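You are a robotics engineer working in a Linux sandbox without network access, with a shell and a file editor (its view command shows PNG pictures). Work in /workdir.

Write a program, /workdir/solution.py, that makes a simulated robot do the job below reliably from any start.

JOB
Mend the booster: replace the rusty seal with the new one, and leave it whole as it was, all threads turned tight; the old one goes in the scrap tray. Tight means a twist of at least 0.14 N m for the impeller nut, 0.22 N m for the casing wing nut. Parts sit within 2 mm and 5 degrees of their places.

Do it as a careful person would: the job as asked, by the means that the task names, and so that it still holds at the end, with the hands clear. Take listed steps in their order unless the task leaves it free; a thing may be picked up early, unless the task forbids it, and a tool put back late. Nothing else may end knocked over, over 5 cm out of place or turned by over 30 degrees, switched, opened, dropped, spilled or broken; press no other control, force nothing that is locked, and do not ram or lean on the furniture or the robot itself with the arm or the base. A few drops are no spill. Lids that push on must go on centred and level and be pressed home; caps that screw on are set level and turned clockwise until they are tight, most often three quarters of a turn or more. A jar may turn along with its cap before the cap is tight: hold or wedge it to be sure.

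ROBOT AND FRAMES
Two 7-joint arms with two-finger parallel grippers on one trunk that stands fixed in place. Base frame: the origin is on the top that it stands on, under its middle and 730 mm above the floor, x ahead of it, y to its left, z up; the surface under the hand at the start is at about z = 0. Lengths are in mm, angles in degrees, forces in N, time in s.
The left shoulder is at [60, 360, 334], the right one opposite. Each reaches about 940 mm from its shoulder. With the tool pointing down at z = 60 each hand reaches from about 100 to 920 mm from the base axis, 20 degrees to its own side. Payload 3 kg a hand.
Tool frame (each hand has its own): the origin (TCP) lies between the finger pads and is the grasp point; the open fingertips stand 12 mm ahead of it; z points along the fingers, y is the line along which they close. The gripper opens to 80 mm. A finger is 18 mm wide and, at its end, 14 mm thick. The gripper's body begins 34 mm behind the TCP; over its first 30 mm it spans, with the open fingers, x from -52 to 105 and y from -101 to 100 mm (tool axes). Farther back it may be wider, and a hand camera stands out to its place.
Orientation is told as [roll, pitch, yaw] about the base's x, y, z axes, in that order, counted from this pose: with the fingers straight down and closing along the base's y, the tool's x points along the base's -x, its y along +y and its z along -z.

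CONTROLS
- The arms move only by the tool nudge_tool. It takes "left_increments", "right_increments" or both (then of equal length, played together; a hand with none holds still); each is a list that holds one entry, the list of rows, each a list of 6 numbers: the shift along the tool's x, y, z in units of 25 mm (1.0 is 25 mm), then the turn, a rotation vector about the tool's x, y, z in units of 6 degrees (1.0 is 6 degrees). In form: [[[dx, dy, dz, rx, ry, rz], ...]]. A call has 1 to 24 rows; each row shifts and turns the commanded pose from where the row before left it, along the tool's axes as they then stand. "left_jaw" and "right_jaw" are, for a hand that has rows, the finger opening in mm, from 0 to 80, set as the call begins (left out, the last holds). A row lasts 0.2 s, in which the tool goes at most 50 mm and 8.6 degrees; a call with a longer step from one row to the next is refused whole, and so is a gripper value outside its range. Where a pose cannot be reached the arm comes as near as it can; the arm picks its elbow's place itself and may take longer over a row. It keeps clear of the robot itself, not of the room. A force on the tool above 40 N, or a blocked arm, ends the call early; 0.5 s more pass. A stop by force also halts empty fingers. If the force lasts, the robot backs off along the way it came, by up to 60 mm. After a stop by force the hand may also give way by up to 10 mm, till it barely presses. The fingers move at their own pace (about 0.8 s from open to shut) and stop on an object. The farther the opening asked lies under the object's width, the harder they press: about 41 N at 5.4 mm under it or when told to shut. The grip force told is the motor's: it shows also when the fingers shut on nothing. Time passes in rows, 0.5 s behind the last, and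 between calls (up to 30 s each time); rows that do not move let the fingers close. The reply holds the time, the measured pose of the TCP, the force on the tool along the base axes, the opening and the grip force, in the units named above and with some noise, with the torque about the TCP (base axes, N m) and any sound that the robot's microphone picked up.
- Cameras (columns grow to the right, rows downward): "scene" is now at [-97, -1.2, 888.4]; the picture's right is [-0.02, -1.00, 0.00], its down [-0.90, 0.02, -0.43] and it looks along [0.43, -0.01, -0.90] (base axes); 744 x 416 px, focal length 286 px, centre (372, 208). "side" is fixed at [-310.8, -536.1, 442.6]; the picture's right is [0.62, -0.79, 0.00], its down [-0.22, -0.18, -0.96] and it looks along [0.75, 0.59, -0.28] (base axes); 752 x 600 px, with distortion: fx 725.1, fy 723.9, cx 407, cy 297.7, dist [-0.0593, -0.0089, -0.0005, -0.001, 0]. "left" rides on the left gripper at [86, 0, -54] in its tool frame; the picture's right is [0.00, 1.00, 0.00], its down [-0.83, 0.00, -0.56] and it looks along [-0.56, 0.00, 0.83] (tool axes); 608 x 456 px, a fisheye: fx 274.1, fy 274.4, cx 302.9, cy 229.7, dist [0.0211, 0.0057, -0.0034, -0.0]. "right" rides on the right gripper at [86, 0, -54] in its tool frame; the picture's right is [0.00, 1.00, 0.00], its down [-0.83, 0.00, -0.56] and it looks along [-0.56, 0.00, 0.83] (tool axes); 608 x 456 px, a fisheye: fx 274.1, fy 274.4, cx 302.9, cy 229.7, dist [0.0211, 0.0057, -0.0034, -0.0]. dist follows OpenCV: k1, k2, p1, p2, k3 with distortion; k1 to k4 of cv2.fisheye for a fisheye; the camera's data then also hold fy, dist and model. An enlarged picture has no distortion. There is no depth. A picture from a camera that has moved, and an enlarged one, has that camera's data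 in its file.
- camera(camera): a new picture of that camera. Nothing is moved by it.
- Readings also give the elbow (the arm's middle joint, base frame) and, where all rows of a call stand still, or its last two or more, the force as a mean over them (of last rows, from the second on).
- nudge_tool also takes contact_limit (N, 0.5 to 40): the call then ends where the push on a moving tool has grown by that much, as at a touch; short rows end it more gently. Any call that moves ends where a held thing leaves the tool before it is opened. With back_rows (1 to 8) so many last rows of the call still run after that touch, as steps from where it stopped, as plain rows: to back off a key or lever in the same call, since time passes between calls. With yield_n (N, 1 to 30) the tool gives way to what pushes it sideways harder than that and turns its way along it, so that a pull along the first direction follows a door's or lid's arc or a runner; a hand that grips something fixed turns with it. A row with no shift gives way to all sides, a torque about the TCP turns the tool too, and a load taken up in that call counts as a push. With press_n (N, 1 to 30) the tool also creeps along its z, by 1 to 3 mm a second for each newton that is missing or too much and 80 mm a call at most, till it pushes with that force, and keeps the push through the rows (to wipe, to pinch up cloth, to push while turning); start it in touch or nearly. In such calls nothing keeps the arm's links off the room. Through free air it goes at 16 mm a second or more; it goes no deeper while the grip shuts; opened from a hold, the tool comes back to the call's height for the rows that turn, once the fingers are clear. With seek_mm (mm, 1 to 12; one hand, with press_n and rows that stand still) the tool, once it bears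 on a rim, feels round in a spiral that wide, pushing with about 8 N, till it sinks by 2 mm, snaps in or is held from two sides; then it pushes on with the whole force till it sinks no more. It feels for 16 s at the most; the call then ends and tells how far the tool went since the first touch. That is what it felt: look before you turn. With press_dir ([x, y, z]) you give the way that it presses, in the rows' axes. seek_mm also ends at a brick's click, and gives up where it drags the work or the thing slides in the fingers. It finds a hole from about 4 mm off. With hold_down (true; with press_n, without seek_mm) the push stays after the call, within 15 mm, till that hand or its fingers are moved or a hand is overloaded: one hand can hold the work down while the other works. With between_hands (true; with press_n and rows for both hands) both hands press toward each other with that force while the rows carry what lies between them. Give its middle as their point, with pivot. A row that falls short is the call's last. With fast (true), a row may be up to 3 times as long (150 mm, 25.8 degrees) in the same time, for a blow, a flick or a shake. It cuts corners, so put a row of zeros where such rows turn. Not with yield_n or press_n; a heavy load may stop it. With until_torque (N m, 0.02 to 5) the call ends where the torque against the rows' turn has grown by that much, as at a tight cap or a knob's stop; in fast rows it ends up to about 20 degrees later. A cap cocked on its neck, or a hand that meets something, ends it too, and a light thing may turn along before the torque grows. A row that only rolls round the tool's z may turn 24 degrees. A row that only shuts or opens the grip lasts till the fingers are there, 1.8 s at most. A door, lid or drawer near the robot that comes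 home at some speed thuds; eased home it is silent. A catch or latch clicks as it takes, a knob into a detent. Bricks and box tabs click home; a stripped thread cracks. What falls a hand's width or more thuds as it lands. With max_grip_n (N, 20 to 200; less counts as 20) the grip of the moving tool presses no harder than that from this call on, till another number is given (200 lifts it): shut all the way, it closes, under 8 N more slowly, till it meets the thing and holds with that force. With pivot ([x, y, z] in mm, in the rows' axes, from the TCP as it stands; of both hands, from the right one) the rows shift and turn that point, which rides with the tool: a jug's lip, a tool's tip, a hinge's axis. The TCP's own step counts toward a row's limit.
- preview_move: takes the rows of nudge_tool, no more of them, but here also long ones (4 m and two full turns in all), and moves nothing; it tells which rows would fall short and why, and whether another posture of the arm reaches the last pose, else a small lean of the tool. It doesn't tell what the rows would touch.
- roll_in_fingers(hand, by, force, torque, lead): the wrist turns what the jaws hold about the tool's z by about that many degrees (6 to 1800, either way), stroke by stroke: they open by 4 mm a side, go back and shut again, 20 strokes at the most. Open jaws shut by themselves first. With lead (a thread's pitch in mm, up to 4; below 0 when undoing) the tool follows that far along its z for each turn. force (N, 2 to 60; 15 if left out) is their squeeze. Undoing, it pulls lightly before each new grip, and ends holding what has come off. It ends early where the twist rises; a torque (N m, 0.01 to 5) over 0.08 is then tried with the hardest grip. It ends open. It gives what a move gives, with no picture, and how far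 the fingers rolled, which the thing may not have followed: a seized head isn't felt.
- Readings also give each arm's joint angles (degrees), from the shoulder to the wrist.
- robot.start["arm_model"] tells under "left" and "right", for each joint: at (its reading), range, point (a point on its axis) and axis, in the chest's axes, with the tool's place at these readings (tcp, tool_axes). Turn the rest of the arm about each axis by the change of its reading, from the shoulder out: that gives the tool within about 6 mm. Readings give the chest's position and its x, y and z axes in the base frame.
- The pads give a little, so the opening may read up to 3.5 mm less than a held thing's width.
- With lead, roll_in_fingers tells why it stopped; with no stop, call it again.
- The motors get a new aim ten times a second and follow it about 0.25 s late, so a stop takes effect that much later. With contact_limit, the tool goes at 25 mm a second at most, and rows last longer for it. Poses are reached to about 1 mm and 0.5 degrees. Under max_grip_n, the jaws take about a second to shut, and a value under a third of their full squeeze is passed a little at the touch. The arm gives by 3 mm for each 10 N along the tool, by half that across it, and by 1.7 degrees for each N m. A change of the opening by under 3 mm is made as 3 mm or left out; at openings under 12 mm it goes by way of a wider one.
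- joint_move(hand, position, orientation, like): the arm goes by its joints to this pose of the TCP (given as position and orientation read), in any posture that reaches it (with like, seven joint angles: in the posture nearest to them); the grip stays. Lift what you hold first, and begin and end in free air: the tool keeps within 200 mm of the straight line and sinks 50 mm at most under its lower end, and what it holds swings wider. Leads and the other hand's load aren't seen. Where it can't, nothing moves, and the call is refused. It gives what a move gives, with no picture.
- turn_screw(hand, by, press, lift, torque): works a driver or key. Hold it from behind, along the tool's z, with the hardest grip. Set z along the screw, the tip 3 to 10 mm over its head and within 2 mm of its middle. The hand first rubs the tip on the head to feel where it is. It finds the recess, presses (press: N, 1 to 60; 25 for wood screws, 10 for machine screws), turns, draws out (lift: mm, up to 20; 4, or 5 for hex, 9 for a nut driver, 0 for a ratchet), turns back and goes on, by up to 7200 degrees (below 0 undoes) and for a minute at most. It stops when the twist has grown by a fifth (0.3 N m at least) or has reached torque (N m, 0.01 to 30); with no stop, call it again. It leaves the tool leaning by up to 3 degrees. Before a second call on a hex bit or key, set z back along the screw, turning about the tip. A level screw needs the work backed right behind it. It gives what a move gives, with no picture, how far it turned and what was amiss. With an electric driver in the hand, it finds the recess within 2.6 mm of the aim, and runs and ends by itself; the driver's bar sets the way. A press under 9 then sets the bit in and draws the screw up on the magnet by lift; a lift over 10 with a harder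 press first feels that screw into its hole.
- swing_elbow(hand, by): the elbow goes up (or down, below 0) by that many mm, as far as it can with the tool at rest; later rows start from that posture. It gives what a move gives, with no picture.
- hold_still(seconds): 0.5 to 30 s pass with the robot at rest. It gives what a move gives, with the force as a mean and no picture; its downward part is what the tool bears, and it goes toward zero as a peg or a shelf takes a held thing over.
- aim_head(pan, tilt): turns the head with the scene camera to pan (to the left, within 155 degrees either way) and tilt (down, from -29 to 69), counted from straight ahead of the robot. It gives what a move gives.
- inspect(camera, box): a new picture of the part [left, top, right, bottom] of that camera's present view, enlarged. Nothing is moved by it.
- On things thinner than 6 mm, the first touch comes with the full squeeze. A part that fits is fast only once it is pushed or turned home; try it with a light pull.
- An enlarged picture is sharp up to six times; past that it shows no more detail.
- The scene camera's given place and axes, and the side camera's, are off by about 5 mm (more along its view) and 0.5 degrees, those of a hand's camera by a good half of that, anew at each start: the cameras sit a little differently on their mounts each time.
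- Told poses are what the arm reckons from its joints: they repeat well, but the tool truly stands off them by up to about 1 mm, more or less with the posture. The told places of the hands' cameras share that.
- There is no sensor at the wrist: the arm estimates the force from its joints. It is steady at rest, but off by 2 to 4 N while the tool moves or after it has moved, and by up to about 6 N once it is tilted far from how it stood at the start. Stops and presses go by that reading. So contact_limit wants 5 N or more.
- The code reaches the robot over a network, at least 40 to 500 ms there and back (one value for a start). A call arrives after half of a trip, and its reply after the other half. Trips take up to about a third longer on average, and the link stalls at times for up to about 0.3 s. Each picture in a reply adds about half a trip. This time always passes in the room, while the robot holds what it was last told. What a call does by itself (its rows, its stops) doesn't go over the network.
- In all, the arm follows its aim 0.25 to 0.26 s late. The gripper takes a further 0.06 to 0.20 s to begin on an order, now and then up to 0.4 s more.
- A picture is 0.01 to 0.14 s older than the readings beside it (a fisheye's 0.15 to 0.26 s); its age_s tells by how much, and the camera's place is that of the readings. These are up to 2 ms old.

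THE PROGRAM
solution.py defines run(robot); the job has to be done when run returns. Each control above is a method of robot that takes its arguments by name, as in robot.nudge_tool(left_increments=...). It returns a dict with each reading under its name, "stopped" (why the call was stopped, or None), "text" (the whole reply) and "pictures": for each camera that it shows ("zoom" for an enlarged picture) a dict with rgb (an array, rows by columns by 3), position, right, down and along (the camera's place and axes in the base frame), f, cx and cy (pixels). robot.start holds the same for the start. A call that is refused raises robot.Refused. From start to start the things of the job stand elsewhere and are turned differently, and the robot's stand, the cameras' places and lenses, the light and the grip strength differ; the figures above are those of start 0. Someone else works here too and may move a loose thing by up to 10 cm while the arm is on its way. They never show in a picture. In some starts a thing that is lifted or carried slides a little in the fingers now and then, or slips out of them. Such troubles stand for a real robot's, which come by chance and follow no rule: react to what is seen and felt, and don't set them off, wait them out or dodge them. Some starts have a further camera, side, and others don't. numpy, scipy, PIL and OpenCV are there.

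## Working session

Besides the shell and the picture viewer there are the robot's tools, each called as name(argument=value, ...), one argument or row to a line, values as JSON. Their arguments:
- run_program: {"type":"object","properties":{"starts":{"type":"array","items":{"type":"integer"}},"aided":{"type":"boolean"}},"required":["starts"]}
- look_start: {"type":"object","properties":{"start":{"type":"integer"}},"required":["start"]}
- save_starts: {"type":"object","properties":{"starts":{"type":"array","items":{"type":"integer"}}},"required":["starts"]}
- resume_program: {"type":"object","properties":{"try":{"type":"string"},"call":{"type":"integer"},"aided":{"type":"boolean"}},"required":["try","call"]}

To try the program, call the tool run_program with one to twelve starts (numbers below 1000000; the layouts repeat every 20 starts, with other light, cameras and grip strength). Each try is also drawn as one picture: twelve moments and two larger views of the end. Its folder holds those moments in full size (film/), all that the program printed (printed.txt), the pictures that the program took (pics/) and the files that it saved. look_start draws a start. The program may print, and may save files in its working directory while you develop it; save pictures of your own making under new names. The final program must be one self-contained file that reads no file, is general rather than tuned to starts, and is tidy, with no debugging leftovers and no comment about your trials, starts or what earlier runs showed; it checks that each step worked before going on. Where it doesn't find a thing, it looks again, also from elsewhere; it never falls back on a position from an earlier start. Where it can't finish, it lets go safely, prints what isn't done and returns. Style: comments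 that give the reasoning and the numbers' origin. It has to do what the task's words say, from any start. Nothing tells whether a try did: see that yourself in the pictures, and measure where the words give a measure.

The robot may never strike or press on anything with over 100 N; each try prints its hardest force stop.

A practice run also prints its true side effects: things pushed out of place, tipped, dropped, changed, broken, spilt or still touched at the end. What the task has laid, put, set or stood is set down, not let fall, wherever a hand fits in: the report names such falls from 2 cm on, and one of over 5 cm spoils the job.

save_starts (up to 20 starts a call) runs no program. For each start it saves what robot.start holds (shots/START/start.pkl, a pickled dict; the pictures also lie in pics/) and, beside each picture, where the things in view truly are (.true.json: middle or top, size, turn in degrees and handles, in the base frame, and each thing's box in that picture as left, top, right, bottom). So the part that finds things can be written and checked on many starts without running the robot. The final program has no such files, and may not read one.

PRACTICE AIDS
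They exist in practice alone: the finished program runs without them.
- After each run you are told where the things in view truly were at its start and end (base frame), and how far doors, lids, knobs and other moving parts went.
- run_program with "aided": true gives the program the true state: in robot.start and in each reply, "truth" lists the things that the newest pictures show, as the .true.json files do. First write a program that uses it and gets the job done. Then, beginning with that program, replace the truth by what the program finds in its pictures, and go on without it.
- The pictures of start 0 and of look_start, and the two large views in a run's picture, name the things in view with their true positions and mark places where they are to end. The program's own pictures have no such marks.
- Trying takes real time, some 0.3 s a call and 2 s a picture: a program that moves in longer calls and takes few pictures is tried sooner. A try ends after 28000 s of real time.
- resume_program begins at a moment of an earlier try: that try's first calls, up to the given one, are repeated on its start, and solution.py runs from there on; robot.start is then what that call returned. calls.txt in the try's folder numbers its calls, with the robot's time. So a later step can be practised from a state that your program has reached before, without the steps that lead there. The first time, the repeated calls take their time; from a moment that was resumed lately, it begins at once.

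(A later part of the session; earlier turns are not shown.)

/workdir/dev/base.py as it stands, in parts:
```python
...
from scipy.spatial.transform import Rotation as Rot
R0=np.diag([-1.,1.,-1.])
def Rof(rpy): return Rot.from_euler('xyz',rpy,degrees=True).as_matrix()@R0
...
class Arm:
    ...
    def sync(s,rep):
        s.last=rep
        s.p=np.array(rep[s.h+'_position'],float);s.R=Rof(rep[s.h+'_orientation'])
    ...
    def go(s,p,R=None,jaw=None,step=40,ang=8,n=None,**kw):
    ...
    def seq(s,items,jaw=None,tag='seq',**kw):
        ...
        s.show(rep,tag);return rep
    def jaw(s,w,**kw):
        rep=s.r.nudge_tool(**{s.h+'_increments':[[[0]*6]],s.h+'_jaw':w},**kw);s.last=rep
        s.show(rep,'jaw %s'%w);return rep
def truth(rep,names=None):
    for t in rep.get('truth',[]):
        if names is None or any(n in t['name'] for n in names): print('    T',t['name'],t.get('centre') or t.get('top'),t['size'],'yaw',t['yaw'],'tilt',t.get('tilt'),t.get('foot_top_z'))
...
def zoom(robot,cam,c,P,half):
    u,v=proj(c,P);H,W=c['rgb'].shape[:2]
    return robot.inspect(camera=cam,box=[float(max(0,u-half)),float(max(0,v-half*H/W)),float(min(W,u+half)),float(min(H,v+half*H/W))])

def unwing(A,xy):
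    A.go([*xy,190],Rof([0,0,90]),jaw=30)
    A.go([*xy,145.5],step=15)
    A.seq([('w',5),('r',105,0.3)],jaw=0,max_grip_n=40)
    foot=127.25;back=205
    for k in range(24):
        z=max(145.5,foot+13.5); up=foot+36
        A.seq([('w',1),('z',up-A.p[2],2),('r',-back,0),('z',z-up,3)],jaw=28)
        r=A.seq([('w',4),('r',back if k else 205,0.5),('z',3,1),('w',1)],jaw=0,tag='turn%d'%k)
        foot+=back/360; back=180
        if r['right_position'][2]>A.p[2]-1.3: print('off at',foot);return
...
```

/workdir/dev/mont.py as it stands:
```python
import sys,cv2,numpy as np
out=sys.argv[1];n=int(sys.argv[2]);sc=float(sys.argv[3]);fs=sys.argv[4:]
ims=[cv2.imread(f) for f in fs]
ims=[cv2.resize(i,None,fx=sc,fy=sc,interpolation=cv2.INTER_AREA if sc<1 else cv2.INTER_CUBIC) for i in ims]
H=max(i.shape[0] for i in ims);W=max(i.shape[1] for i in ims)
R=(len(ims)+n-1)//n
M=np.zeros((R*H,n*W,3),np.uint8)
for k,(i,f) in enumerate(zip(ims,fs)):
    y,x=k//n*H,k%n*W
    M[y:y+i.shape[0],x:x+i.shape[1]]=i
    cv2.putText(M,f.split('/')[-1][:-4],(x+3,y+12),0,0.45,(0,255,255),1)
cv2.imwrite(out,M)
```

```bash
cd /workdir; D=$(ls -d runs/*start9 | tail -1); grep -vE "^seq|^(left|right)_|^chest|^head|^turn[0-9] " $D/printed.txt | cut -c1-230 | sed -e 's/M \[[^]]*\]//' | tail -75; ls $D/pics | grep png | tr '\n' ' '
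```

```text
go [ 400 -100  380] t 1.9 [398.8, -99.7, 380.2] [0.1, -0.1, 30.0] F [2.2, 1.7, 0.6]  op 80.2 0.1 q7 2.7  
go [255. -18. 190.] t 4.4 [253.9, -17.6, 189.8] [-0.1, 0.0, 90.2] F [0.7, 1.0, 1.1]  op 29.6 0.0 q7 -35.0  
go [255.  -18.  145.5] t 5.9 [254.7, -17.5, 146.0] [0.0, -0.1, 90.0] F [0.6, 1.3, 2.3]  op 29.6 0.1 q7 -32.6  
off at 129.31944444444446
    T casing wing nut [255.0, 98.0, 137.0] [37.0, 16.0, 20.0] yaw -90.0 tilt 0 [127.0, 146.0]
    T casing wing nut [255.0, -18.0, 139.0] [37.0, 16.0, 20.0] yaw 19.0 tilt 0 [129.0, 149.0]
go [255. -18. 189.] t 44.2 [254.7, -18.2, 180.9] [0.0, 0.1, -164.8] F [-0.4, 1.0, -0.7]  op 0.0 28.9 q7 -142.3 stopped in row 3 (right hand): the held thing left the tool; the commanded pose is now the meas 
    T casing wing nut [255.0, 98.0, 137.0] [37.0, 16.0, 20.0] yaw -90.0 tilt 0 [127.0, 146.0]
    T casing wing nut [255.0, -18.0, 139.0] [37.0, 16.0, 20.0] yaw 13.0 tilt 0 [129.0, 149.0]
go [254.7 -18.2 180.9] t 48.4 [254.9, -18.8, 181.6] [0.1, -0.2, 89.8] F [0.6, -0.3, 0.3]  op 0.0 28.8 q7 -41.9  
go [ 370.  -200.   180.9] t 50.5 [370.2, -200.5, 180.5] [0.2, -0.3, 90.1] F [-1.0, 1.4, 1.1]  op 0.0 28.5 q7 -72.4  
go [ 370.  -200.    19.5] t 52.4 [369.9, -199.4, 18.8] [0.1, -0.2, 90.1] F [-1.6, -0.1, 1.8]  op 0.0 28.4 q7 -40.1  
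go [ 370.  -200.    10.5] t 54.6 [369.1, -199.9, 12.3] [0.1, -0.1, 90.0] F [-0.8, 0.3, 1.5]  op 0.0 28.9 q7 -39.3 stopped in row 6 (right hand): the force on the tool passed its limit at 40 N (the readings ar
jaw 30 t 56.1 [369.1, -200.0, 12.3] [0.1, -0.1, 90.0] F [-1.4, 1.0, 0.4]  op 30.0 0.0 q7 -39.3  
go [ 370 -200  200] t 58.0 [369.7, -201.0, 199.7] [0.0, -0.2, 90.0] F [0.1, 1.0, 0.2]  op 30.0 0.1 q7 -75.6  
go [255.  98. 190.] t 60.6 [255.2, 97.4, 189.7] [0.1, -0.1, 90.0] F [0.2, -0.4, 0.8]  op 30.0 0.0 q7 -16.8  
go [255.   98.  145.5] t 62.1 [255.0, 97.3, 145.6] [0.1, -0.1, 90.0] F [0.6, 0.1, 2.1]  op 30.0 0.0 q7 -8.1  
off at 129.31944444444446
    T casing wing nut [255.0, 98.0, 139.0] [37.0, 16.0, 20.0] yaw 37.0 tilt 0 [129.0, 149.0]
    T casing wing nut [255.0, -18.0, 139.0] [37.0, 16.0, 20.0] yaw 13.0 tilt 0 [129.0, 149.0]
go [255.  98. 189.] t 100.8 [255.1, 97.6, 181.1] [-0.3, 0.2, -165.3] F [-0.5, 1.3, -1.4]  op 0.0 26.5 q7 -93.7 stopped in row 3 (right hand): the held thing left the tool; the commanded pose is now the meas 
    T casing wing nut [255.0, 98.0, 139.0] [37.0, 16.0, 20.0] yaw 14.0 tilt 0 [129.0, 149.0]
    T casing wing nut [255.0, -18.0, 139.0] [37.0, 16.0, 20.0] yaw 13.0 tilt 0 [129.0, 149.0]
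go [255.1  97.6 181.1] t 105.0 [255.4, 97.8, 181.1] [0.1, 0.0, 90.0] F [0.0, 1.8, 0.7]  op 0.0 27.0 q7 -6.0  
go [ 370.  -250.   181.1] t 107.9 [369.4, -250.9, 181.2] [0.1, -0.2, 90.2] F [0.1, 2.6, 1.5]  op 0.0 26.5 q7 -32.0  
go [ 370.  -250.    19.5] t 110.6 [370.4, -250.4, 19.5] [0.1, 0.0, 90.1] F [-2.1, 0.5, 1.5]  op 0.0 26.8 q7 -12.6  
go [ 370.  -250.    10.5] t 113.0 [370.3, -250.6, 12.3] [0.1, 0.0, 90.2] F [-1.7, 0.8, 1.5]  op 0.0 26.8 q7 -10.3 stopped in row 6 (right hand): the force on the tool changed by as much as was asked; the comm
jaw 30 t 114.5 [370.3, -250.6, 12.3] [0.1, 0.0, 90.2] F [-1.1, 1.0, 1.2]  op 30.0 0.0 q7 -10.3  
go [ 370 -250  200] t 117.0 [369.7, -250.3, 200.3] [-0.1, 0.0, 90.1] F [0.1, 0.1, -0.4]  op 30.0 0.1 q7 -38.5  
go [255.  40. 200.] t 119.4 [255.7, 40.9, 199.4] [0.0, 0.2, 90.1] F [0.0, 0.3, 0.3]  op 55.1 0.0 q7 -19.4  
go [255.  40. 146.] t 121.1 [256.0, 40.8, 145.5] [0.1, 0.0, 90.2] F [0.6, 1.1, 2.1]  op 55.1 0.0 q7 -31.2  
jaw 0 t 123.1 [255.5, 41.1, 145.4] [0.0, 0.0, 89.7] F [0.0, 0.9, 1.9]  op 37.6 37.3 q7 -30.6  
go [255.  40. 156.] t 124.8 [255.1, 40.0, 150.1] [0.0, 0.1, 89.8] F [2.0, 7.2, -18.2]  op 37.6 36.5 q7 -29.2  
go [255.  40. 221.] t 126.1 [255.6, 39.5, 157.0] [0.1, 0.0, 89.7] F [0.1, 1.0, -2.6]  op 37.6 37.4 q7 -27.4 stopped in row 3 (right hand): the force on the tool passed its limit at 40 N (the readings are 
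    T blue booster casing [244.0, 40.0, 117.0] [135.0, 103.0, 68.0] yaw -90.0 tilt 0 [83.0, 151.0]
    T casing wing nut [255.0, 98.0, 139.0] [37.0, 16.0, 20.0] yaw 14.0 tilt 0 [129.0, 149.0]
    T casing wing nut [255.0, -18.0, 139.0] [37.0, 16.0, 20.0] yaw 13.0 tilt 0 [129.0, 149.0]
go [ 420. -340.  157.] t 128.5 [288.6, -38.2, 157.6] [0.1, -0.2, 89.8] F [-0.2, 1.7, 0.5]  op 0.0 28.6 q7 -22.3 stopped in row 3 (right hand): the held thing left the tool; the commanded pose is now the meas 
go [ 420 -340   70] t 132.0 [419.3, -339.1, 70.8] [0.1, 0.1, 89.7] F [0.0, 1.2, 0.2]  op 0.0 28.2 q7 -56.1  
go [ 420 -340   61] t 134.8 [419.7, -339.7, 60.9] [0.1, 0.0, 89.7] F [0.8, 2.0, 1.1]  op 0.0 28.9 q7 -52.0  
jaw 60 t 136.5 [419.8, -339.8, 60.9] [0.1, 0.0, 89.7] F [0.9, 1.9, 1.0]  op 60.0 0.1 q7 -51.9  
go [ 420 -340  200] t 139.0 [418.9, -340.5, 199.7] [0.1, 0.1, 89.7] F [0.1, 0.1, -1.0]  op 60.0 0.1 q7 -58.0  
go [255.  40. 200.] t 143.0 [255.0, 40.0, 199.5] [-0.2, -0.1, 0.0] F [0.0, -0.6, 1.4]  op 80.2 0.0 q7 68.8  
go [255.  40. 170.] t 144.2 [255.4, 40.1, 170.1] [-0.2, -0.1, 0.1] F [-0.2, 1.1, 2.0]  op 80.2 0.0 q7 65.4  
    T new seal [253.0, 170.0, 8.0] [28.0, 28.0, 16.0] yaw -162.0 tilt 0 [0.0, 16.0]
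    T blue booster casing [244.0, 40.0, 116.0] [135.0, 103.0, 68.0] yaw -90.0 tilt 0 [82.0, 150.0]
    T impeller nut [255.0, 40.0, 125.0] [19.0, 22.0, 13.0] yaw -90.0 tilt 0 [119.0, 132.0]
    T casing wing nut [255.0, 98.0, 139.0] [37.0, 16.0, 20.0] yaw 14.0 tilt 0 [129.0, 149.0]
    T casing wing nut [255.0, -18.0, 139.0] [37.0, 16.0, 20.0] yaw -52.0 tilt 0 [129.0, 149.0]
    T scrap tray [253.0, -102.0, 4.0] [100.0, 80.0] yaw 93.0 tilt None None
    T scrap tray [253.0, -102.0, 13.0] [110.0, 90.0, 26.0] yaw 93.0 tilt 0 [0.0, 26.0]
    T booster pump leaflet [546.0, -22.0, 133.0] [420.0, 193.0, 265.0] yaw -89.0 tilt 0 [0.0, 265.0]
    T new seal [253.0, 170.0, 8.0] [28.0, 28.0, 16.0] yaw -162.0 tilt 0 [0.0, 16.0]
    T blue booster casing [244.0, 40.0, 116.0] [135.0, 103.0, 68.0] yaw -90.0 tilt 0 [82.0, 150.0]
    T impeller nut [255.0, 40.0, 125.0] [19.0, 22.0, 13.0] yaw -90.0 tilt 0 [119.0, 132.0]
    T casing wing nut [255.0, 98.0, 139.0] [37.0, 16.0, 20.0] yaw 14.0 tilt 0 [129.0, 149.0]
    T casing wing nut [255.0, -18.0, 139.0] [37.0, 16.0, 20.0] yaw -52.0 tilt 0 [129.0, 149.0]
    T scrap tray [253.0, -102.0, 4.0] [100.0, 80.0] yaw 93.0 tilt None None
    T scrap tray [253.0, -102.0, 13.0] [110.0, 90.0, 26.0] yaw 93.0 tilt 0 [0.0, 26.0]
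    T booster pump leaflet [546.0, -22.0, 133.0] [420.0, 193.0, 265.0] yaw -89.0 tilt 0 [0.0, 265.0]
go [255.  40. 134.] t 146.7 [255.7, 40.5, 139.5] [0.0, 0.0, 0.1] F [-1.3, -3.6, 17.7]  op 38.0 18.8 q7 59.5  
rif t 210.2 [255.4, 41.3, 149.6] [0.0, 0.5, -111.3] F [1.0, -0.1, 0.6]  op 57.4 0.1 q7 -190.5  fingers rolled: -791.0 | strokes: 6
time_s: 210.2
stops so far: 2, the hardest at 40 N
fingers rolled: -791.0
strokes: 6
    T new seal [253.0, 170.0, 8.0] [28.0, 28.0, 16.0] yaw -162.0 tilt 0 [0.0, 16.0]
    T blue booster casing [244.0, 39.0, 116.0] [135.0, 103.0, 68.0] yaw -89.0 tilt 0 [82.0, 150.0]
    T impeller nut [255.0, 40.0, 125.0] [19.0, 22.0, 13.0] yaw -90.0 tilt 0 [119.0, 132.0]
    T casing wing nut [255.0, 98.0, 139.0] [37.0, 16.0, 20.0] yaw 14.0 tilt 0 [129.0, 149.0]
    T casing wing nut [255.0, -18.0, 139.0] [37.0, 16.0, 20.0] yaw -46.0 tilt 0 [129.0, 149.0]
    T scrap tray [253.0, -102.0, 4.0] [100.0, 80.0] yaw 93.0 tilt None None
    T scrap tray [253.0, -102.0, 13.0] [110.0, 90.0, 26.0] yaw 93.0 tilt 0 [0.0, 26.0]
    T booster pump leaflet [546.0, -22.0, 133.0] [420.0, 193.0, 265.0] yaw -89.0 tilt 0 [0.0, 265.0]
000_left.png 000_right.png 000_scene.png 000_side.png 018_zoom.png 021_zoom.png 046_zoom.png 049_zoom.png 064_zoom.png 065_right.png 076_zoom.png 077_zoom.png 081_zoom.png 
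```

```bash
cd /workdir; grep -E "^seq|^turn" runs/005_start9/printed.txt | cut -c1-130 | head -10;  grep -E "^turn" runs/005_start19/printed.txt | cut -c1-130 | head -14; cat runs/005_start9/calls.txt | sed -n 4,14p | tr '\n' ';'
```

```text
seq t 9.1 [254.6, -17.9, 145.8] [0.1, -0.2, -165.1] F [1.0, 0.4, 1.9] M [-0.12, 0.13, 0.11] op 14.4 37.1 q7 -136.6  
seq t 13.3 [254.6, -18.0, 145.9] [-0.2, 0.2, -10.0] F [0.3, 1.1, 2.4] M [0.04, 0.06, 0.17] op 28.1 0.0 q7 64.6  
turn0 t 17.6 [255.3, -17.9, 146.5] [0.0, 0.3, -164.5] F [5.7, 4.0, -7.7] M [-0.06, -0.12, 0.08] op 14.4 36.6 q7 -137.6  
seq t 21.9 [254.7, -18.2, 146.5] [0.2, -0.2, 15.0] F [0.0, 2.3, 2.0] M [-0.23, 0.09, 0.08] op 27.7 0.2 q7 38.7  
turn1 t 26.0 [255.2, -17.9, 146.9] [0.0, 0.1, -164.8] F [2.7, 4.2, -6.0] M [0.0, 0.13, 0.03] op 14.4 36.4 q7 -138.2  
seq t 30.3 [254.8, -17.8, 146.4] [-0.2, 0.0, 15.0] F [0.6, 2.1, 2.3] M [-0.17, 0.11, 0.12] op 27.7 0.1 q7 38.2  
turn2 t 34.1 [255.2, -17.9, 146.9] [-0.1, 0.0, -164.6] F [2.8, 3.1, -5.8] M [0.03, -0.12, 0.07] op 14.4 37.4 q7 -139.0  
seq t 38.4 [254.7, -18.1, 147.3] [0.0, 0.0, 15.0] F [-0.3, 0.0, 2.1] M [0.1, 0.0, 0.12] op 27.7 0.1 q7 35.7  
turn3 t 42.5 [255.3, -17.9, 147.8] [0.0, 0.0, -164.7] F [3.6, 4.3, -6.7] M [-0.11, -0.01, 0.11] op 14.4 37.3 q7 -139.5  
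seq t 65.3 [255.8, 98.3, 145.5] [-0.1, 0.0, -164.6] F [0.7, 5.0, 0.9] M [0.01, -0.07, 0.03] op 14.4 37.2 q7 -100.1  
turn0 t 16.8 [304.9, -18.4, 146.8] [0.1, 0.2, -164.5] F [7.8, 2.2, -10.2] M [0.04, 0.05, 0.03] op 14.0 41.0 q7 -141.7  
turn1 t 24.7 [306.1, -17.8, 147.2] [0.0, 0.1, -165.0] F [8.9, 1.9, -8.4] M [-0.05, -0.1, 0.16] op 14.0 41.0 q7 -141.7  
turn2 t 32.6 [305.6, -18.1, 147.2] [0.0, 0.3, -164.9] F [5.4, 2.1, -9.8] M [0.0, -0.06, 0.09] op 14.0 40.8 q7 -141.7  
turn3 t 40.5 [305.4, -17.9, 147.9] [0.0, 0.1, -164.8] F [7.1, 1.3, -10.8] M [0.09, 0.05, 0.01] op 14.0 41.4 q7 -142.6  
turn0 t 70.4 [305.1, 98.1, 145.4] [0.0, -0.1, -164.6] F [-1.3, 5.1, -8.4] M [-0.03, -0.2, 0.04] op 14.0 40.9 q7 -97.6  
turn1 t 78.1 [305.2, 98.0, 146.0] [0.0, -0.1, -164.7] F [1.3, 2.4, -9.8] M [0.1, 0.07, 0.2] op 14.0 40.8 q7 -97.1  
turn2 t 85.9 [305.2, 98.0, 145.8] [0.0, 0.1, -164.6] F [-0.2, 2.6, -6.9] M [0.16, 0.08, 0.1] op 14.0 41.2 q7 -96.6  
turn3 t 93.6 [305.4, 97.8, 147.1] [0.0, -0.1, -164.7] F [-0.7, 3.7, -8.8] M [-0.17, -0.23, 0.11] op 14.0 40.3 q7 -96.3  
turn4 t 101.3 [305.4, 97.7, 147.2] [0.1, 0.1, -164.9] F [1.1, 1.2, -7.1] M [0.01, 0.07, 0.17] op 14.0 40.7 q7 -95.6  
turn5 t 109.3 [305.4, 97.9, 146.8] [0.0, 0.1, -164.6] F [4.0, 5.2, -12.0] M [0.04, 0.09, 0.15] op 14.0 41.0 q7 -95.9  
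turn6 t 117.0 [305.3, 97.7, 147.9] [0.0, 0.3, -165.0] F [0.8, 1.0, -9.1] M [0.1, 0.03, 0.09] op 14.0 41.2 q7 -95.2  
4 9.1 s nudge_tool;5 13.3 s nudge_tool;6 17.6 s nudge_tool;7 21.9 s nudge_tool;8 26.0 s nudge_tool;9 30.3 s nudge_tool;10 34.1 s nudge_tool;11 38.4 s nudge_tool;12 42.5 s nudge_tool;13 42.8 s inspect;14 44.2 s nudge_tool;
```

```bash
cd /workdir; python3 - <<'E'
s=open('dev/base.py').read()
s=s.replace("R0=np.diag","_log=open('log.txt','w')\nimport builtins\ndef print(*a): builtins.print(*a,file=_log,flush=True)\nR0=np.diag",1)
i=s.index('def unwing')
s=s[:i]+'''
def is_off(A):
    if A.last['right_ft_force'][2]<-4: return False
    z=A.last['right_position'][2]
    r=A.seq([('z',3,2),('w',1)],tag='confirm')
    return r['right_ft_force'][2]>-4 and r['right_position'][2]-z>2
def unwing(A,xy):
    A.go([*xy,190],Rof([0,0,90]),jaw=30)
    A.go([*xy,145.],step=15)
    A.seq([('w',5),('r',105,0.3)],jaw=0,max_grip_n=60)
    foot=127.25;back=205
    for k in range(24):
        z=max(145,foot+13.5); up=foot+36
        A.seq([('w',1),('z',up-A.p[2],2),('r',-back,0),('z',z-up,3)],jaw=28)
        r=A.seq([('w',4),('r',back,0.5)]+([('z',3,1),('w',1)] if k>8 else []),jaw=0,tag='turn%d'%k)
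        foot+=back/360; back=180
        if k>8 and is_off(A): print('off at',foot);return
    raise SystemExit
def unhex(A,xy):
    A.go([*xy,170],Rof([0,0,0]),jaw=30)
    A.go([*xy,133.5],step=15)
    foot=119
    for k in range(24):
        r=A.seq([('w',4),('r',180,0.6)]+([('z',3,1),('w',1)] if k>2 else []),jaw=0,tag='hturn%d'%k)
        foot+=0.6
        if k>2 and is_off(A): print('off at',foot);return
        if k%4==0: r=A.r.inspect(camera='right',box=[220,220,380,380]);truth(r,['impeller'])
        A.seq([('w',2),('r',-180,foot+14.5-A.p[2])],jaw=30)
    raise SystemExit
def place(A,xy,z,jaw):
    A.go([*xy,A.p[2]],Rof([0,0,90])); A.go([*xy,z+6]); A.go([*xy,z-3],step=1.,contact_limit=6)
    p=A.p.copy()
    A.jaw(jaw); A.go([*xy,200]); return p
'''
open('dev/base.py','w').write(s)
E
cat dev/base.py > solution.py; cat >> solution.py <<'E'
def run(robot):
    A=Arm(robot,'right'); side=robot.start['pictures']['side']
    w=[t['centre'] for t in robot.start['truth'] if 'wing' in t['name']]
    C=np.mean(w,0)*[1,1,0]
    A.go([400,-100,380],Rof([0,0,30]))
    for sy,park in((-58,[370,-200]),(58,[370,-250])):
        unwing(A,C[:2]+[0,sy])
        r=zoom(robot,'side',side,C+[0,sy,135],63);truth(r,['wing'])
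        A.go(A.p+[0,0,40],step=15)
        r=robot.inspect(camera='right',box=[220,250,380,410]);truth(r,['wing'])
        place(A,park,13.5,30)
    A.go(C+[0,0,200],Rof([0,0,90]),jaw=55)
    A.go(C+[0,0,146],step=15)
    A.jaw(0,max_grip_n=80)
    A.go(A.p+[0,0,10],step=3)
    A.go(A.p+[0,0,65],step=10)
    r=zoom(robot,'side',side,C+[0,0,130],100);truth(r,['casing'])
    r=robot.camera(camera='right')
    place(A,[420,-340],64,60)
    A.go(C+[0,0,200],Rof([0,0,0]),jaw=80)
    A.go(C+[0,0,170])
    r=zoom(robot,'side',side,C+[0,0,105],63);truth(r)
    r=robot.inspect(camera='right',box=[200,130,400,330]);truth(r,['imp','seal','spac'])
    unhex(A,C[:2])
    r=zoom(robot,'side',side,C+[0,0,105],63);truth(r,['imp'])
    A.go(A.p+[0,0,50],step=15)
    r=robot.inspect(camera='right',box=[220,250,380,410]);truth(r,['imp'])
    place(A,[320,-250],14,30)
    A.go(C+[0,0,170],Rof([0,0,0]),jaw=80)
    r=zoom(robot,'side',side,C+[0,0,105],63);truth(r,['imp'])
    r=robot.inspect(camera='right',box=[200,130,400,330]);truth(r,['imp','seal','spac'])
E
```

```text
(no output)
```

run_program(
  starts=[9],
  aided=true,
)

```text
start 9: the program ran to its end; ended at 387 s after 131 calls; force stops 0; side effects: none; picture: runs/006_start9/film.png
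truly, at the start (base frame, mm): new seal middle [253.0, 170.0, 8.0], turned -162.0 degrees; blue booster casing middle [244.0, 40.0, 116.0], turned -90.0 degrees; impeller nut middle [255.0, 40.0, 125.0], turned -90.0 degrees; casing wing nut middle [255.0, 98.0, 137.0], turned -90.0 degrees; casing wing nut middle [255.0, -18.0, 137.0], turned -90.0 degrees; scrap tray top [253.0, -102.0, 4.0], turned 93.0 degrees; booster pump leaflet middle [546.0, -22.0, 133.0], turned -89.0 degrees
truly, at the end (base frame, mm): new seal middle [253.0, 170.0, 8.0], turned -162.0 degrees; closed pump impeller middle [255.0, 40.0, 113.0], turned -90.0 degrees; blue booster casing middle [408.0, -340.0, 34.0], turned -90.0 degrees; impeller nut middle [321.0, -252.0, 7.0], turned 0.0 degrees; casing wing nut middle [370.0, -250.0, 10.0], turned -63.0 degrees; casing wing nut middle [370.0, -200.0, 10.0], turned -85.0 degrees; scrap tray top [253.0, -102.0, 4.0], turned 93.0 degrees; scrap tray middle [253.0, -102.0, 13.0], turned 93.0 degrees; booster pump leaflet middle [546.0, -22.0, 133.0], turned -89.0 degrees
```

```bash
cd /workdir; D=$(ls -d runs/*start9 | tail -1); ls $D; grep -vE "^seq|^turn[0-9] |leaflet|tray" $D/log.txt | cut -c1-200 | sed -e 's/M \[[^]]*\]//' -e 's/q7.*stopped/stopped/' -e 's/q7.*//' | grep -vE "^go.* 200.?\] t" | tail -100; ls $D/pics | grep png | tr '\n' ' '
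```

```text
calls.txt
film
film.png
log.txt
pics
printed.txt
solution.py
go [ 400 -100  380] t 1.9 [399.0, -100.2, 379.6] [-0.1, -0.3, 30.1] F [1.7, 1.7, 0.5]  op 80.2 0.1 
go [255. -18. 190.] t 4.4 [254.3, -18.0, 190.0] [-0.3, -0.1, 90.1] F [0.5, 0.9, 1.2]  op 29.6 0.0 
go [255. -18. 145.] t 5.9 [254.5, -17.4, 145.0] [-0.1, -0.1, 89.9] F [0.9, 1.2, 1.7]  op 29.6 0.1 
turn10 t 93.7 [255.3, -17.8, 150.3] [-0.1, 0.2, -164.6] F [6.3, 5.8, -10.6]  op 14.4 36.8 
turn11 t 102.5 [254.3, -17.8, 154.1] [0.1, 0.2, -164.9] F [-0.5, 1.1, -0.8]  op 14.4 37.5 
confirm t 104.0 [254.5, -18.2, 157.0] [0.1, 0.1, -164.9] F [-1.1, 0.9, -1.1]  op 14.4 37.0 
off at 133.31944444444446
    T casing wing nut [255.0, 98.0, 137.0] [37.0, 16.0, 20.0] yaw -90.0 tilt 0 [127.0, 146.0]
    T casing wing nut [254.0, -18.0, 149.0] [37.0, 16.0, 20.0] yaw 20.0 tilt 0 [139.0, 158.0]
go [255.  -18.  192.8] t 106.0 [254.3, -18.1, 197.2] [0.1, 0.1, -164.9] F [0.4, 0.4, -1.6]  op 14.4 36.6 
    T casing wing nut [255.0, 98.0, 137.0] [37.0, 16.0, 20.0] yaw -90.0 tilt 0 [127.0, 146.0]
    T casing wing nut [255.0, -18.0, 189.0] [37.0, 16.0, 20.0] yaw 20.0 tilt 0 [179.0, 199.0]
go [ 370.  -200.   192.8] t 110.2 [369.8, -200.3, 197.3] [-0.3, 0.3, 90.1] F [-1.5, 2.1, 0.3]  op 14.4 37.1 
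go [ 370.  -200.    19.5] t 112.3 [369.8, -199.8, 24.0] [-0.1, -0.1, 90.1] F [-0.5, 1.2, 0.8]  op 14.4 36.8 
go [ 370.  -200.    10.5] t 114.9 [369.8, -200.2, 18.2] [0.0, -0.1, 90.2] F [0.1, 1.1, 2.2]  op 14.4 37.1 stopped in row 9 (right hand): the force on the tool changed by
jaw 30 t 116.2 [369.8, -200.2, 18.2] [0.0, -0.1, 90.1] F [0.2, 1.2, 1.5]  op 29.6 0.1 
go [255.  98. 190.] t 120.7 [254.6, 98.9, 189.2] [-0.1, 0.4, 90.0] F [0.0, -0.4, 0.6]  op 29.6 0.0 
go [255.  98. 145.] t 122.2 [256.1, 99.3, 144.8] [-0.1, 0.2, 90.0] F [0.9, 1.6, 2.3]  op 29.6 0.0 
turn10 t 214.4 [253.9, 97.8, 149.6] [0.0, -0.2, -164.5] F [-2.2, -1.2, -4.2]  op 14.4 37.6 
turn11 t 222.5 [256.0, 98.9, 153.9] [0.1, 0.1, -165.0] F [0.0, -0.5, 0.7]  op 14.4 37.3 
confirm t 224.0 [255.5, 98.7, 157.3] [0.1, 0.1, -165.1] F [0.8, 0.2, 0.0]  op 14.4 36.8 
off at 133.31944444444446
    T casing wing nut [256.0, 99.0, 150.0] [37.0, 16.0, 20.0] yaw 42.0 tilt 0 [140.0, 160.0]
    T casing wing nut [370.0, -200.0, 10.0] [37.0, 16.0, 20.0] yaw -85.0 tilt 0 [0.0, 20.0]
go [255.   98.  192.8] t 226.0 [255.5, 98.4, 197.1] [0.1, 0.1, -165.1] F [-0.6, -0.3, 0.1]  op 14.4 37.1 
    T casing wing nut [256.0, 99.0, 190.0] [37.0, 16.0, 20.0] yaw 42.0 tilt 0 [180.0, 200.0]
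    T casing wing nut [370.0, -200.0, 10.0] [37.0, 16.0, 20.0] yaw -85.0 tilt 0 [0.0, 20.0]
go [ 370.  -250.   192.8] t 230.1 [369.9, -250.0, 197.3] [0.0, 0.1, 89.7] F [0.5, 1.2, 0.9]  op 14.4 37.2 
go [ 370.  -250.    19.5] t 232.5 [369.7, -249.8, 23.3] [0.0, 0.0, 89.9] F [-0.9, 0.2, 2.0]  op 14.4 36.9 
go [ 370.  -250.    10.5] t 235.1 [369.8, -249.3, 16.8] [0.0, 0.0, 89.9] F [-0.7, 0.2, 2.2]  op 14.4 36.9 stopped in row 9 (right hand): the force on the tool changed by 
jaw 30 t 236.4 [369.9, -249.2, 16.7] [0.0, 0.0, 89.9] F [-0.4, 0.2, 2.0]  op 30.4 0.1 
go [255.  40. 146.] t 243.0 [255.1, 39.9, 145.4] [0.1, 0.1, 89.9] F [0.5, 1.4, 2.3]  op 55.5 0.0 
jaw 0 t 244.4 [255.0, 40.0, 145.5] [0.1, 0.0, 89.9] F [0.1, 1.2, 2.4]  op 37.6 37.1 
go [255.  40. 156.] t 246.1 [254.9, 40.5, 155.0] [0.1, 0.1, 89.9] F [0.6, -0.2, -3.8]  op 37.6 37.5 
go [255.  40. 221.] t 248.4 [254.8, 39.7, 220.2] [0.1, 0.1, 89.9] F [0.2, -0.1, -3.6]  op 37.6 36.9 
    T blue booster casing [243.0, 40.0, 191.0] [135.0, 103.0, 68.0] yaw -90.0 tilt 0 [157.0, 225.0]
    T casing wing nut [370.0, -250.0, 10.0] [37.0, 16.0, 20.0] yaw -63.0 tilt 0 [0.0, 20.0]
    T casing wing nut [370.0, -200.0, 10.0] [37.0, 16.0, 20.0] yaw -85.0 tilt 0 [0.0, 20.0]
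go [ 420. -340.  221.] t 252.9 [418.9, -340.4, 220.7] [0.1, 0.1, 89.9] F [-0.4, 1.6, -2.4]  op 37.6 37.1 
go [ 420 -340   70] t 254.8 [419.8, -339.5, 70.3] [0.0, 0.0, 89.9] F [1.0, -0.1, -1.4]  op 37.6 36.8 
go [ 420 -340   61] t 257.5 [419.1, -339.7, 63.8] [0.1, 0.0, 89.9] F [0.6, 0.4, -1.2]  op 37.6 36.8 stopped in row 9 (right hand): the force on the tool changed by as muc
jaw 60 t 258.8 [419.2, -339.7, 63.9] [0.1, 0.0, 89.9] F [0.3, 0.2, 1.4]  op 59.7 0.0 
go [255.  40. 170.] t 266.8 [255.3, 40.2, 169.4] [0.1, -0.3, 0.3] F [1.6, 0.4, 2.0]  op 79.8 0.1 
    T new seal [253.0, 170.0, 8.0] [28.0, 28.0, 16.0] yaw -162.0 tilt 0 [0.0, 16.0]
    T closed pump impeller [255.0, 40.0, 113.0] [58.0, 58.0, 12.0] yaw -90.0 tilt 0 [107.0, 119.0]
    T blue booster casing [408.0, -340.0, 34.0] [135.0, 103.0, 68.0] yaw -90.0 tilt 0 [0.0, 68.0]
    T impeller nut [255.0, 40.0, 125.0] [19.0, 22.0, 13.0] yaw -90.0 tilt 0 [119.0, 132.0]
    T casing wing nut [370.0, -250.0, 10.0] [37.0, 16.0, 20.0] yaw -63.0 tilt 0 [0.0, 20.0]
    T casing wing nut [370.0, -200.0, 10.0] [37.0, 16.0, 20.0] yaw -85.0 tilt 0 [0.0, 20.0]
    T rusty seal [255.0, 40.0, 90.0] [28.0, 28.0, 16.0] yaw -90.0 tilt 0 [82.0, 98.0]
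    T new seal [253.0, 170.0, 8.0] [28.0, 28.0, 16.0] yaw -162.0 tilt 0 [0.0, 16.0]
    T closed pump impeller [255.0, 40.0, 113.0] [58.0, 58.0, 12.0] yaw -90.0 tilt 0 [107.0, 119.0]
    T impeller nut [255.0, 40.0, 125.0] [19.0, 22.0, 13.0] yaw -90.0 tilt 0 [119.0, 132.0]
go [255.  40. 170.] t 269.2 [255.3, 39.8, 168.9] [0.1, -0.3, 0.3] F [1.4, 0.6, 2.1]  op 30.4 0.2 
go [255.   40.  133.5] t 270.7 [255.1, 39.8, 132.1] [-0.1, -0.2, 0.0] F [1.1, 0.7, 1.4]  op 30.4 0.1 
hturn0 t 274.4 [254.6, 40.2, 133.0] [0.0, 0.1, -179.3] F [-1.7, 0.6, 1.6]  op 18.2 37.3 
    T closed pump impeller [255.0, 40.0, 113.0] [58.0, 58.0, 12.0] yaw -90.0 tilt 0 [107.0, 119.0]
    T impeller nut [255.0, 40.0, 126.0] [19.0, 22.0, 13.0] yaw 90.0 tilt 0 [120.0, 133.0]
hturn1 t 282.4 [254.7, 40.3, 133.5] [0.0, 0.3, -179.9] F [0.9, -0.3, 0.4]  op 18.2 36.8 
hturn2 t 289.9 [255.1, 40.0, 134.2] [-0.1, 0.3, -180.0] F [0.2, 3.8, -0.3]  op 18.2 36.9 
hturn3 t 296.9 [254.4, 39.9, 135.4] [-0.1, 0.3, -179.7] F [-0.7, 9.2, -9.9]  op 18.2 37.5 
hturn4 t 304.6 [254.1, 40.3, 136.2] [0.1, 0.4, -179.3] F [2.2, 9.7, -12.3]  op 18.2 36.9 
    T closed pump impeller [255.0, 40.0, 113.0] [58.0, 58.0, 12.0] yaw -90.0 tilt 0 [107.0, 119.0]
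    T impeller nut [255.0, 40.0, 129.0] [19.0, 22.0, 13.0] yaw 91.0 tilt 0 [122.0, 135.0]
hturn5 t 312.7 [254.7, 40.0, 136.6] [-0.1, 0.2, -179.9] F [1.7, 10.5, -11.3]  op 18.2 37.2 
hturn6 t 320.9 [254.6, 40.2, 137.3] [0.0, 0.3, -179.5] F [4.3, 9.7, -11.8]  op 18.2 37.2 
hturn7 t 328.3 [254.7, 40.2, 137.9] [-0.1, 0.3, -179.4] F [1.9, 9.4, -14.0]  op 18.2 36.6 
hturn8 t 335.7 [254.4, 40.0, 138.1] [-0.1, 0.4, -179.4] F [1.7, 9.6, -8.4]  op 18.2 37.2 
    T closed pump impeller [255.0, 40.0, 113.0] [58.0, 58.0, 12.0] yaw -90.0 tilt 0 [107.0, 119.0]
    T impeller nut [255.0, 40.0, 131.0] [19.0, 22.0, 13.0] yaw 91.0 tilt 0 [125.0, 138.0]
hturn9 t 343.8 [254.4, 40.1, 139.0] [-0.2, 0.3, -179.7] F [1.0, 8.5, -13.8]  op 18.2 36.9 
hturn10 t 351.2 [254.5, 40.1, 139.9] [-0.2, 0.2, -179.4] F [1.3, 9.1, -11.3]  op 18.2 37.3 
hturn11 t 358.7 [254.1, 40.0, 140.2] [-0.1, 0.3, -179.6] F [2.4, 9.3, -10.8]  op 18.2 36.6 
hturn12 t 366.2 [255.3, 39.3, 143.7] [-0.1, 0.0, -179.8] F [0.2, 0.6, -0.9]  op 18.2 37.1 
confirm t 367.6 [255.5, 39.2, 146.4] [-0.1, -0.1, -179.9] F [0.2, 0.7, -1.4]  op 18.2 37.0 
off at 126.79999999999993
    T closed pump impeller [255.0, 40.0, 113.0] [58.0, 58.0, 12.0] yaw -90.0 tilt 0 [107.0, 119.0]
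    T impeller nut [256.0, 39.0, 139.0] [19.0, 22.0, 13.0] yaw 91.0 tilt 0 [132.0, 145.0]
go [255.   40.  197.3] t 369.8 [255.3, 39.7, 197.2] [0.0, -0.1, -179.9] F [1.7, -0.8, -1.4]  op 18.2 36.9 
    T closed pump impeller [255.0, 40.0, 113.0] [58.0, 58.0, 12.0] yaw -90.0 tilt 0 [107.0, 119.0]
    T impeller nut [256.0, 40.0, 190.0] [19.0, 22.0, 13.0] yaw 91.0 tilt 0 [183.0, 196.0]
go [ 320.  -250.   197.3] t 373.6 [320.2, -251.0, 197.0] [0.0, 0.2, 89.9] F [0.5, 1.2, -0.2]  op 18.2 36.9 
go [ 320 -250   20] t 375.9 [320.8, -250.2, 20.0] [-0.1, 0.1, 90.1] F [1.3, -0.2, 0.8]  op 18.2 37.0 
go [ 320 -250   11] t 378.5 [320.6, -251.0, 14.0] [0.0, 0.2, 90.1] F [0.5, 0.5, 1.9]  op 18.2 37.1 stopped in row 9 (right hand): the force on the tool changed by as muc
jaw 30 t 379.8 [320.6, -251.0, 14.0] [0.0, 0.2, 90.1] F [0.5, 0.4, 2.2]  op 30.4 0.1 
go [255.  40. 170.] t 385.4 [254.9, 40.4, 169.7] [-0.2, -0.3, -0.1] F [0.2, 0.4, 1.7]  op 79.8 0.1 
    T closed pump impeller [255.0, 40.0, 113.0] [58.0, 58.0, 12.0] yaw -90.0 tilt 0 [107.0, 119.0]
    T impeller nut [321.0, -252.0, 7.0] [19.0, 22.0, 13.0] yaw 0.0 tilt 0 [0.0, 13.0]
    T new seal [253.0, 170.0, 8.0] [28.0, 28.0, 16.0] yaw -162.0 tilt 0 [0.0, 16.0]
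    T closed pump impeller [255.0, 40.0, 113.0] [58.0, 58.0, 12.0] yaw -90.0 tilt 0 [107.0, 119.0]
    T impeller nut [321.0, -252.0, 7.0] [19.0, 22.0, 13.0] yaw 0.0 tilt 0 [0.0, 13.0]
000_left.png 000_right.png 000_scene.png 000_side.png 044_zoom.png 046_zoom.png 092_zoom.png 094_zoom.png 107_zoom.png 108_right.png 117_zoom.png 118_zoom.png 122_zoom.png 133_zoom.png 144_zoom.png 156_zoom.png 158_zoom.png 165_zoom.png 167_zoom.png 
```

```bash
cd /workdir; P=runs/006_start9/pics; python3 dev/mont.py /tmp/m.png 3 0.85 $P/046_zoom.png $P/107_zoom.png $P/117_zoom.png $P/118_zoom.png $P/158_zoom.png $P/156_zoom.png $P/165_zoom.png $P/167_zoom.png $P/108_right.png
```

```text
(no output)
```

View /tmp/m.png

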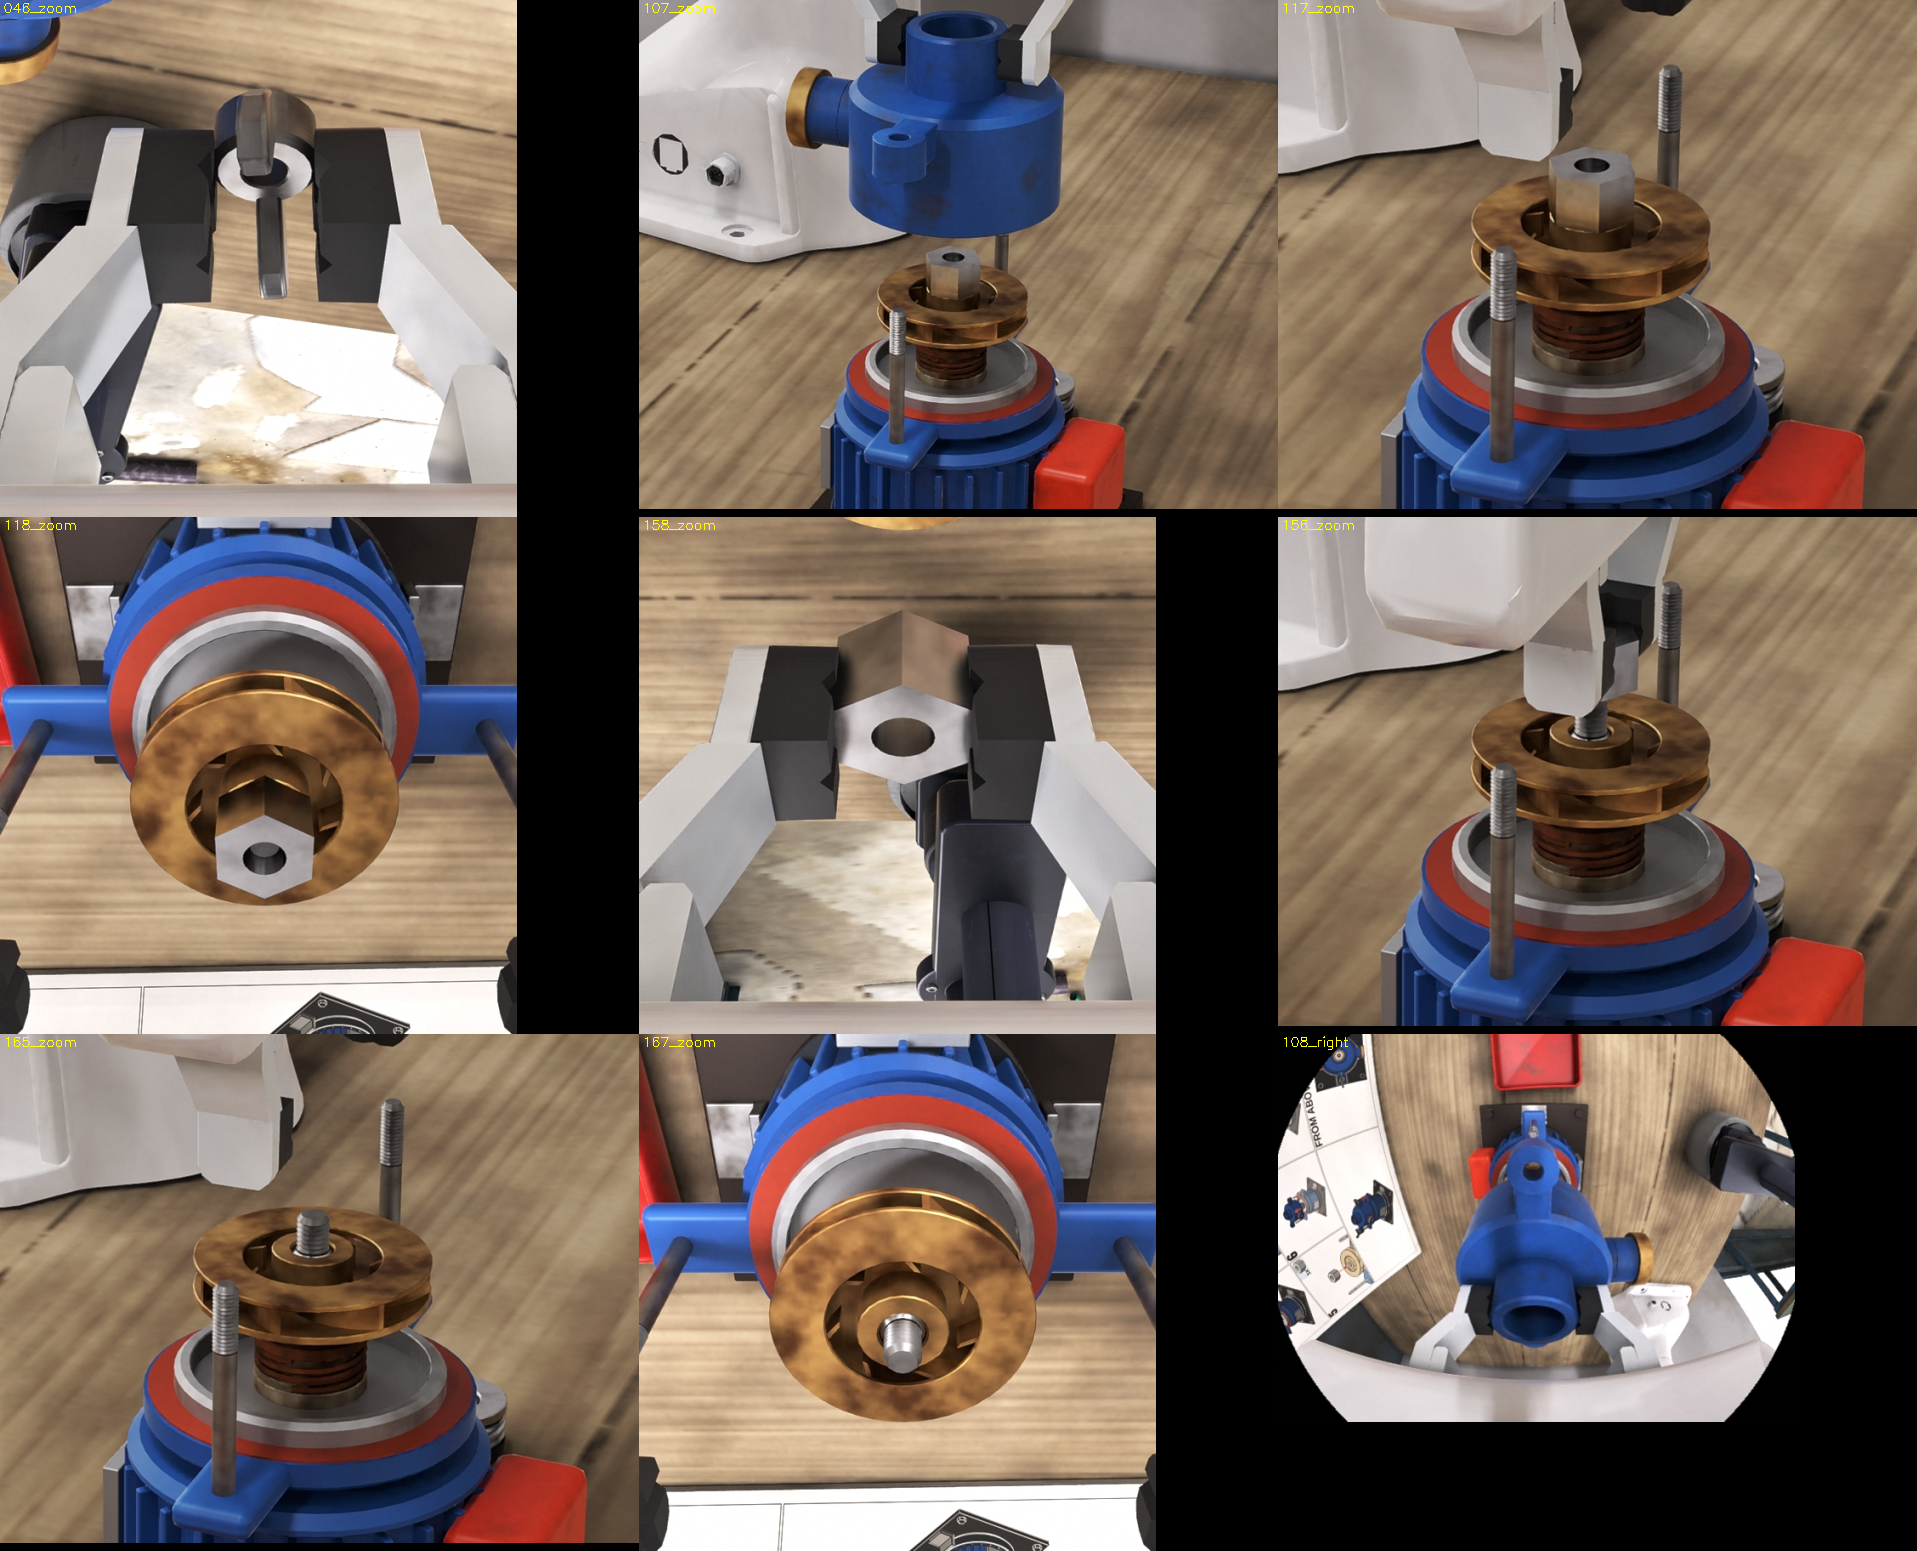

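```bash
cd /workdir; python3 - <<'E'
s=open('dev/base.py').read()
s=s.replace("    def jaw(s,w","""    def settle(s,p,R=None,tol=0.25,n=4):
        R=s.R if R is None else R
        for i in range(n):
            s.sync(s.last)
            if np.linalg.norm(s.p-p)<tol and i: break
            s.go(p,R)
        s.p=np.array(p,float);s.R=R
    def jaw(s,w""")
open('dev/base.py','w').write(s)
E
cat dev/base.py > solution.py; cat >> solution.py <<'E'
def run(robot):
    A=Arm(robot,'right'); side=robot.camera(camera='side')['pictures']['side']
    C=np.array([255.,40,0])
    def look(names,z=105):
        r=zoom(robot,'side',side,C+[0,0,z],63);truth(r,names)
        r=robot.inspect(camera='right',box=[200,170,400,370]);truth(r,names)
    A.go(C+[0,0,170],Rof([0,0,90]),jaw=75)
    A.settle(C+[0,0,140])
    A.go(C+[0,0,119],step=10)
    A.jaw(0,max_grip_n=60)
    A.go(A.p+[0,0,30],step=3);A.go(A.p+[0,0,30])
    look(['imp','seal','spac'],120)
    place(A,[390,-130],12.5,75)
    A.go(C+[0,0,170],Rof([0,0,90]),jaw=40)
    A.go(C+[0,0,150])
    look(['seal','spac'])
    A.go(C+[0,0,112],step=10)
    A.jaw(0)
    A.go(A.p+[0,0,35],step=3);A.go(A.p+[0,0,25])
    look(['seal','spac'],120)
    place(A,[340,-160],14,40)
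    A.go(C+[0,0,170],Rof([0,0,90]),jaw=42)
    A.go(C+[0,0,150])
    look(['seal','spac'])
    A.go(C+[0,0,101],step=10)
    A.jaw(0)
    for i in range(3): A.go(A.p+[0,0,4],step=2)
    A.go(A.p+[0,0,35],step=3);A.go(A.p+[0,0,25])
    look(['seal','spac'],120)
    place(A,[253,-102],23,40)
    A.go(C+[0,0,200],Rof([0,0,90]));A.go(C+[0,0,150])
    look(['seal','spac'])
    A.go(C+[0,0,200]);A.go([253,170,200],Rof([0,0,90]),jaw=42)
    A.go([253,170,60]);r=robot.inspect(camera='right',box=[200,170,400,370]);truth(r,['seal'])
    A.settle([253,170,40.]);A.go([253,170,19],step=10)
    A.jaw(0);A.go([253,170,180]);A.go(C+[0,0,180])
    A.settle(C+[0,0,155]);look(['seal','spac'],120)
    A.go(C+[0,0,145],step=2,contact_limit=6)
    A.go(C+[0,0,130],step=2,contact_limit=6)
    A.go(C+[0,0,110],step=2,contact_limit=6)
    A.go(C+[0,0,96],step=1,contact_limit=10)
    look(['seal'])
    A.jaw(42);A.go(C+[0,0,160]);look(['seal'])
    r=robot.inspect(camera='scene',box=[340,150,540,260])
E
```

```text
(no output)
```

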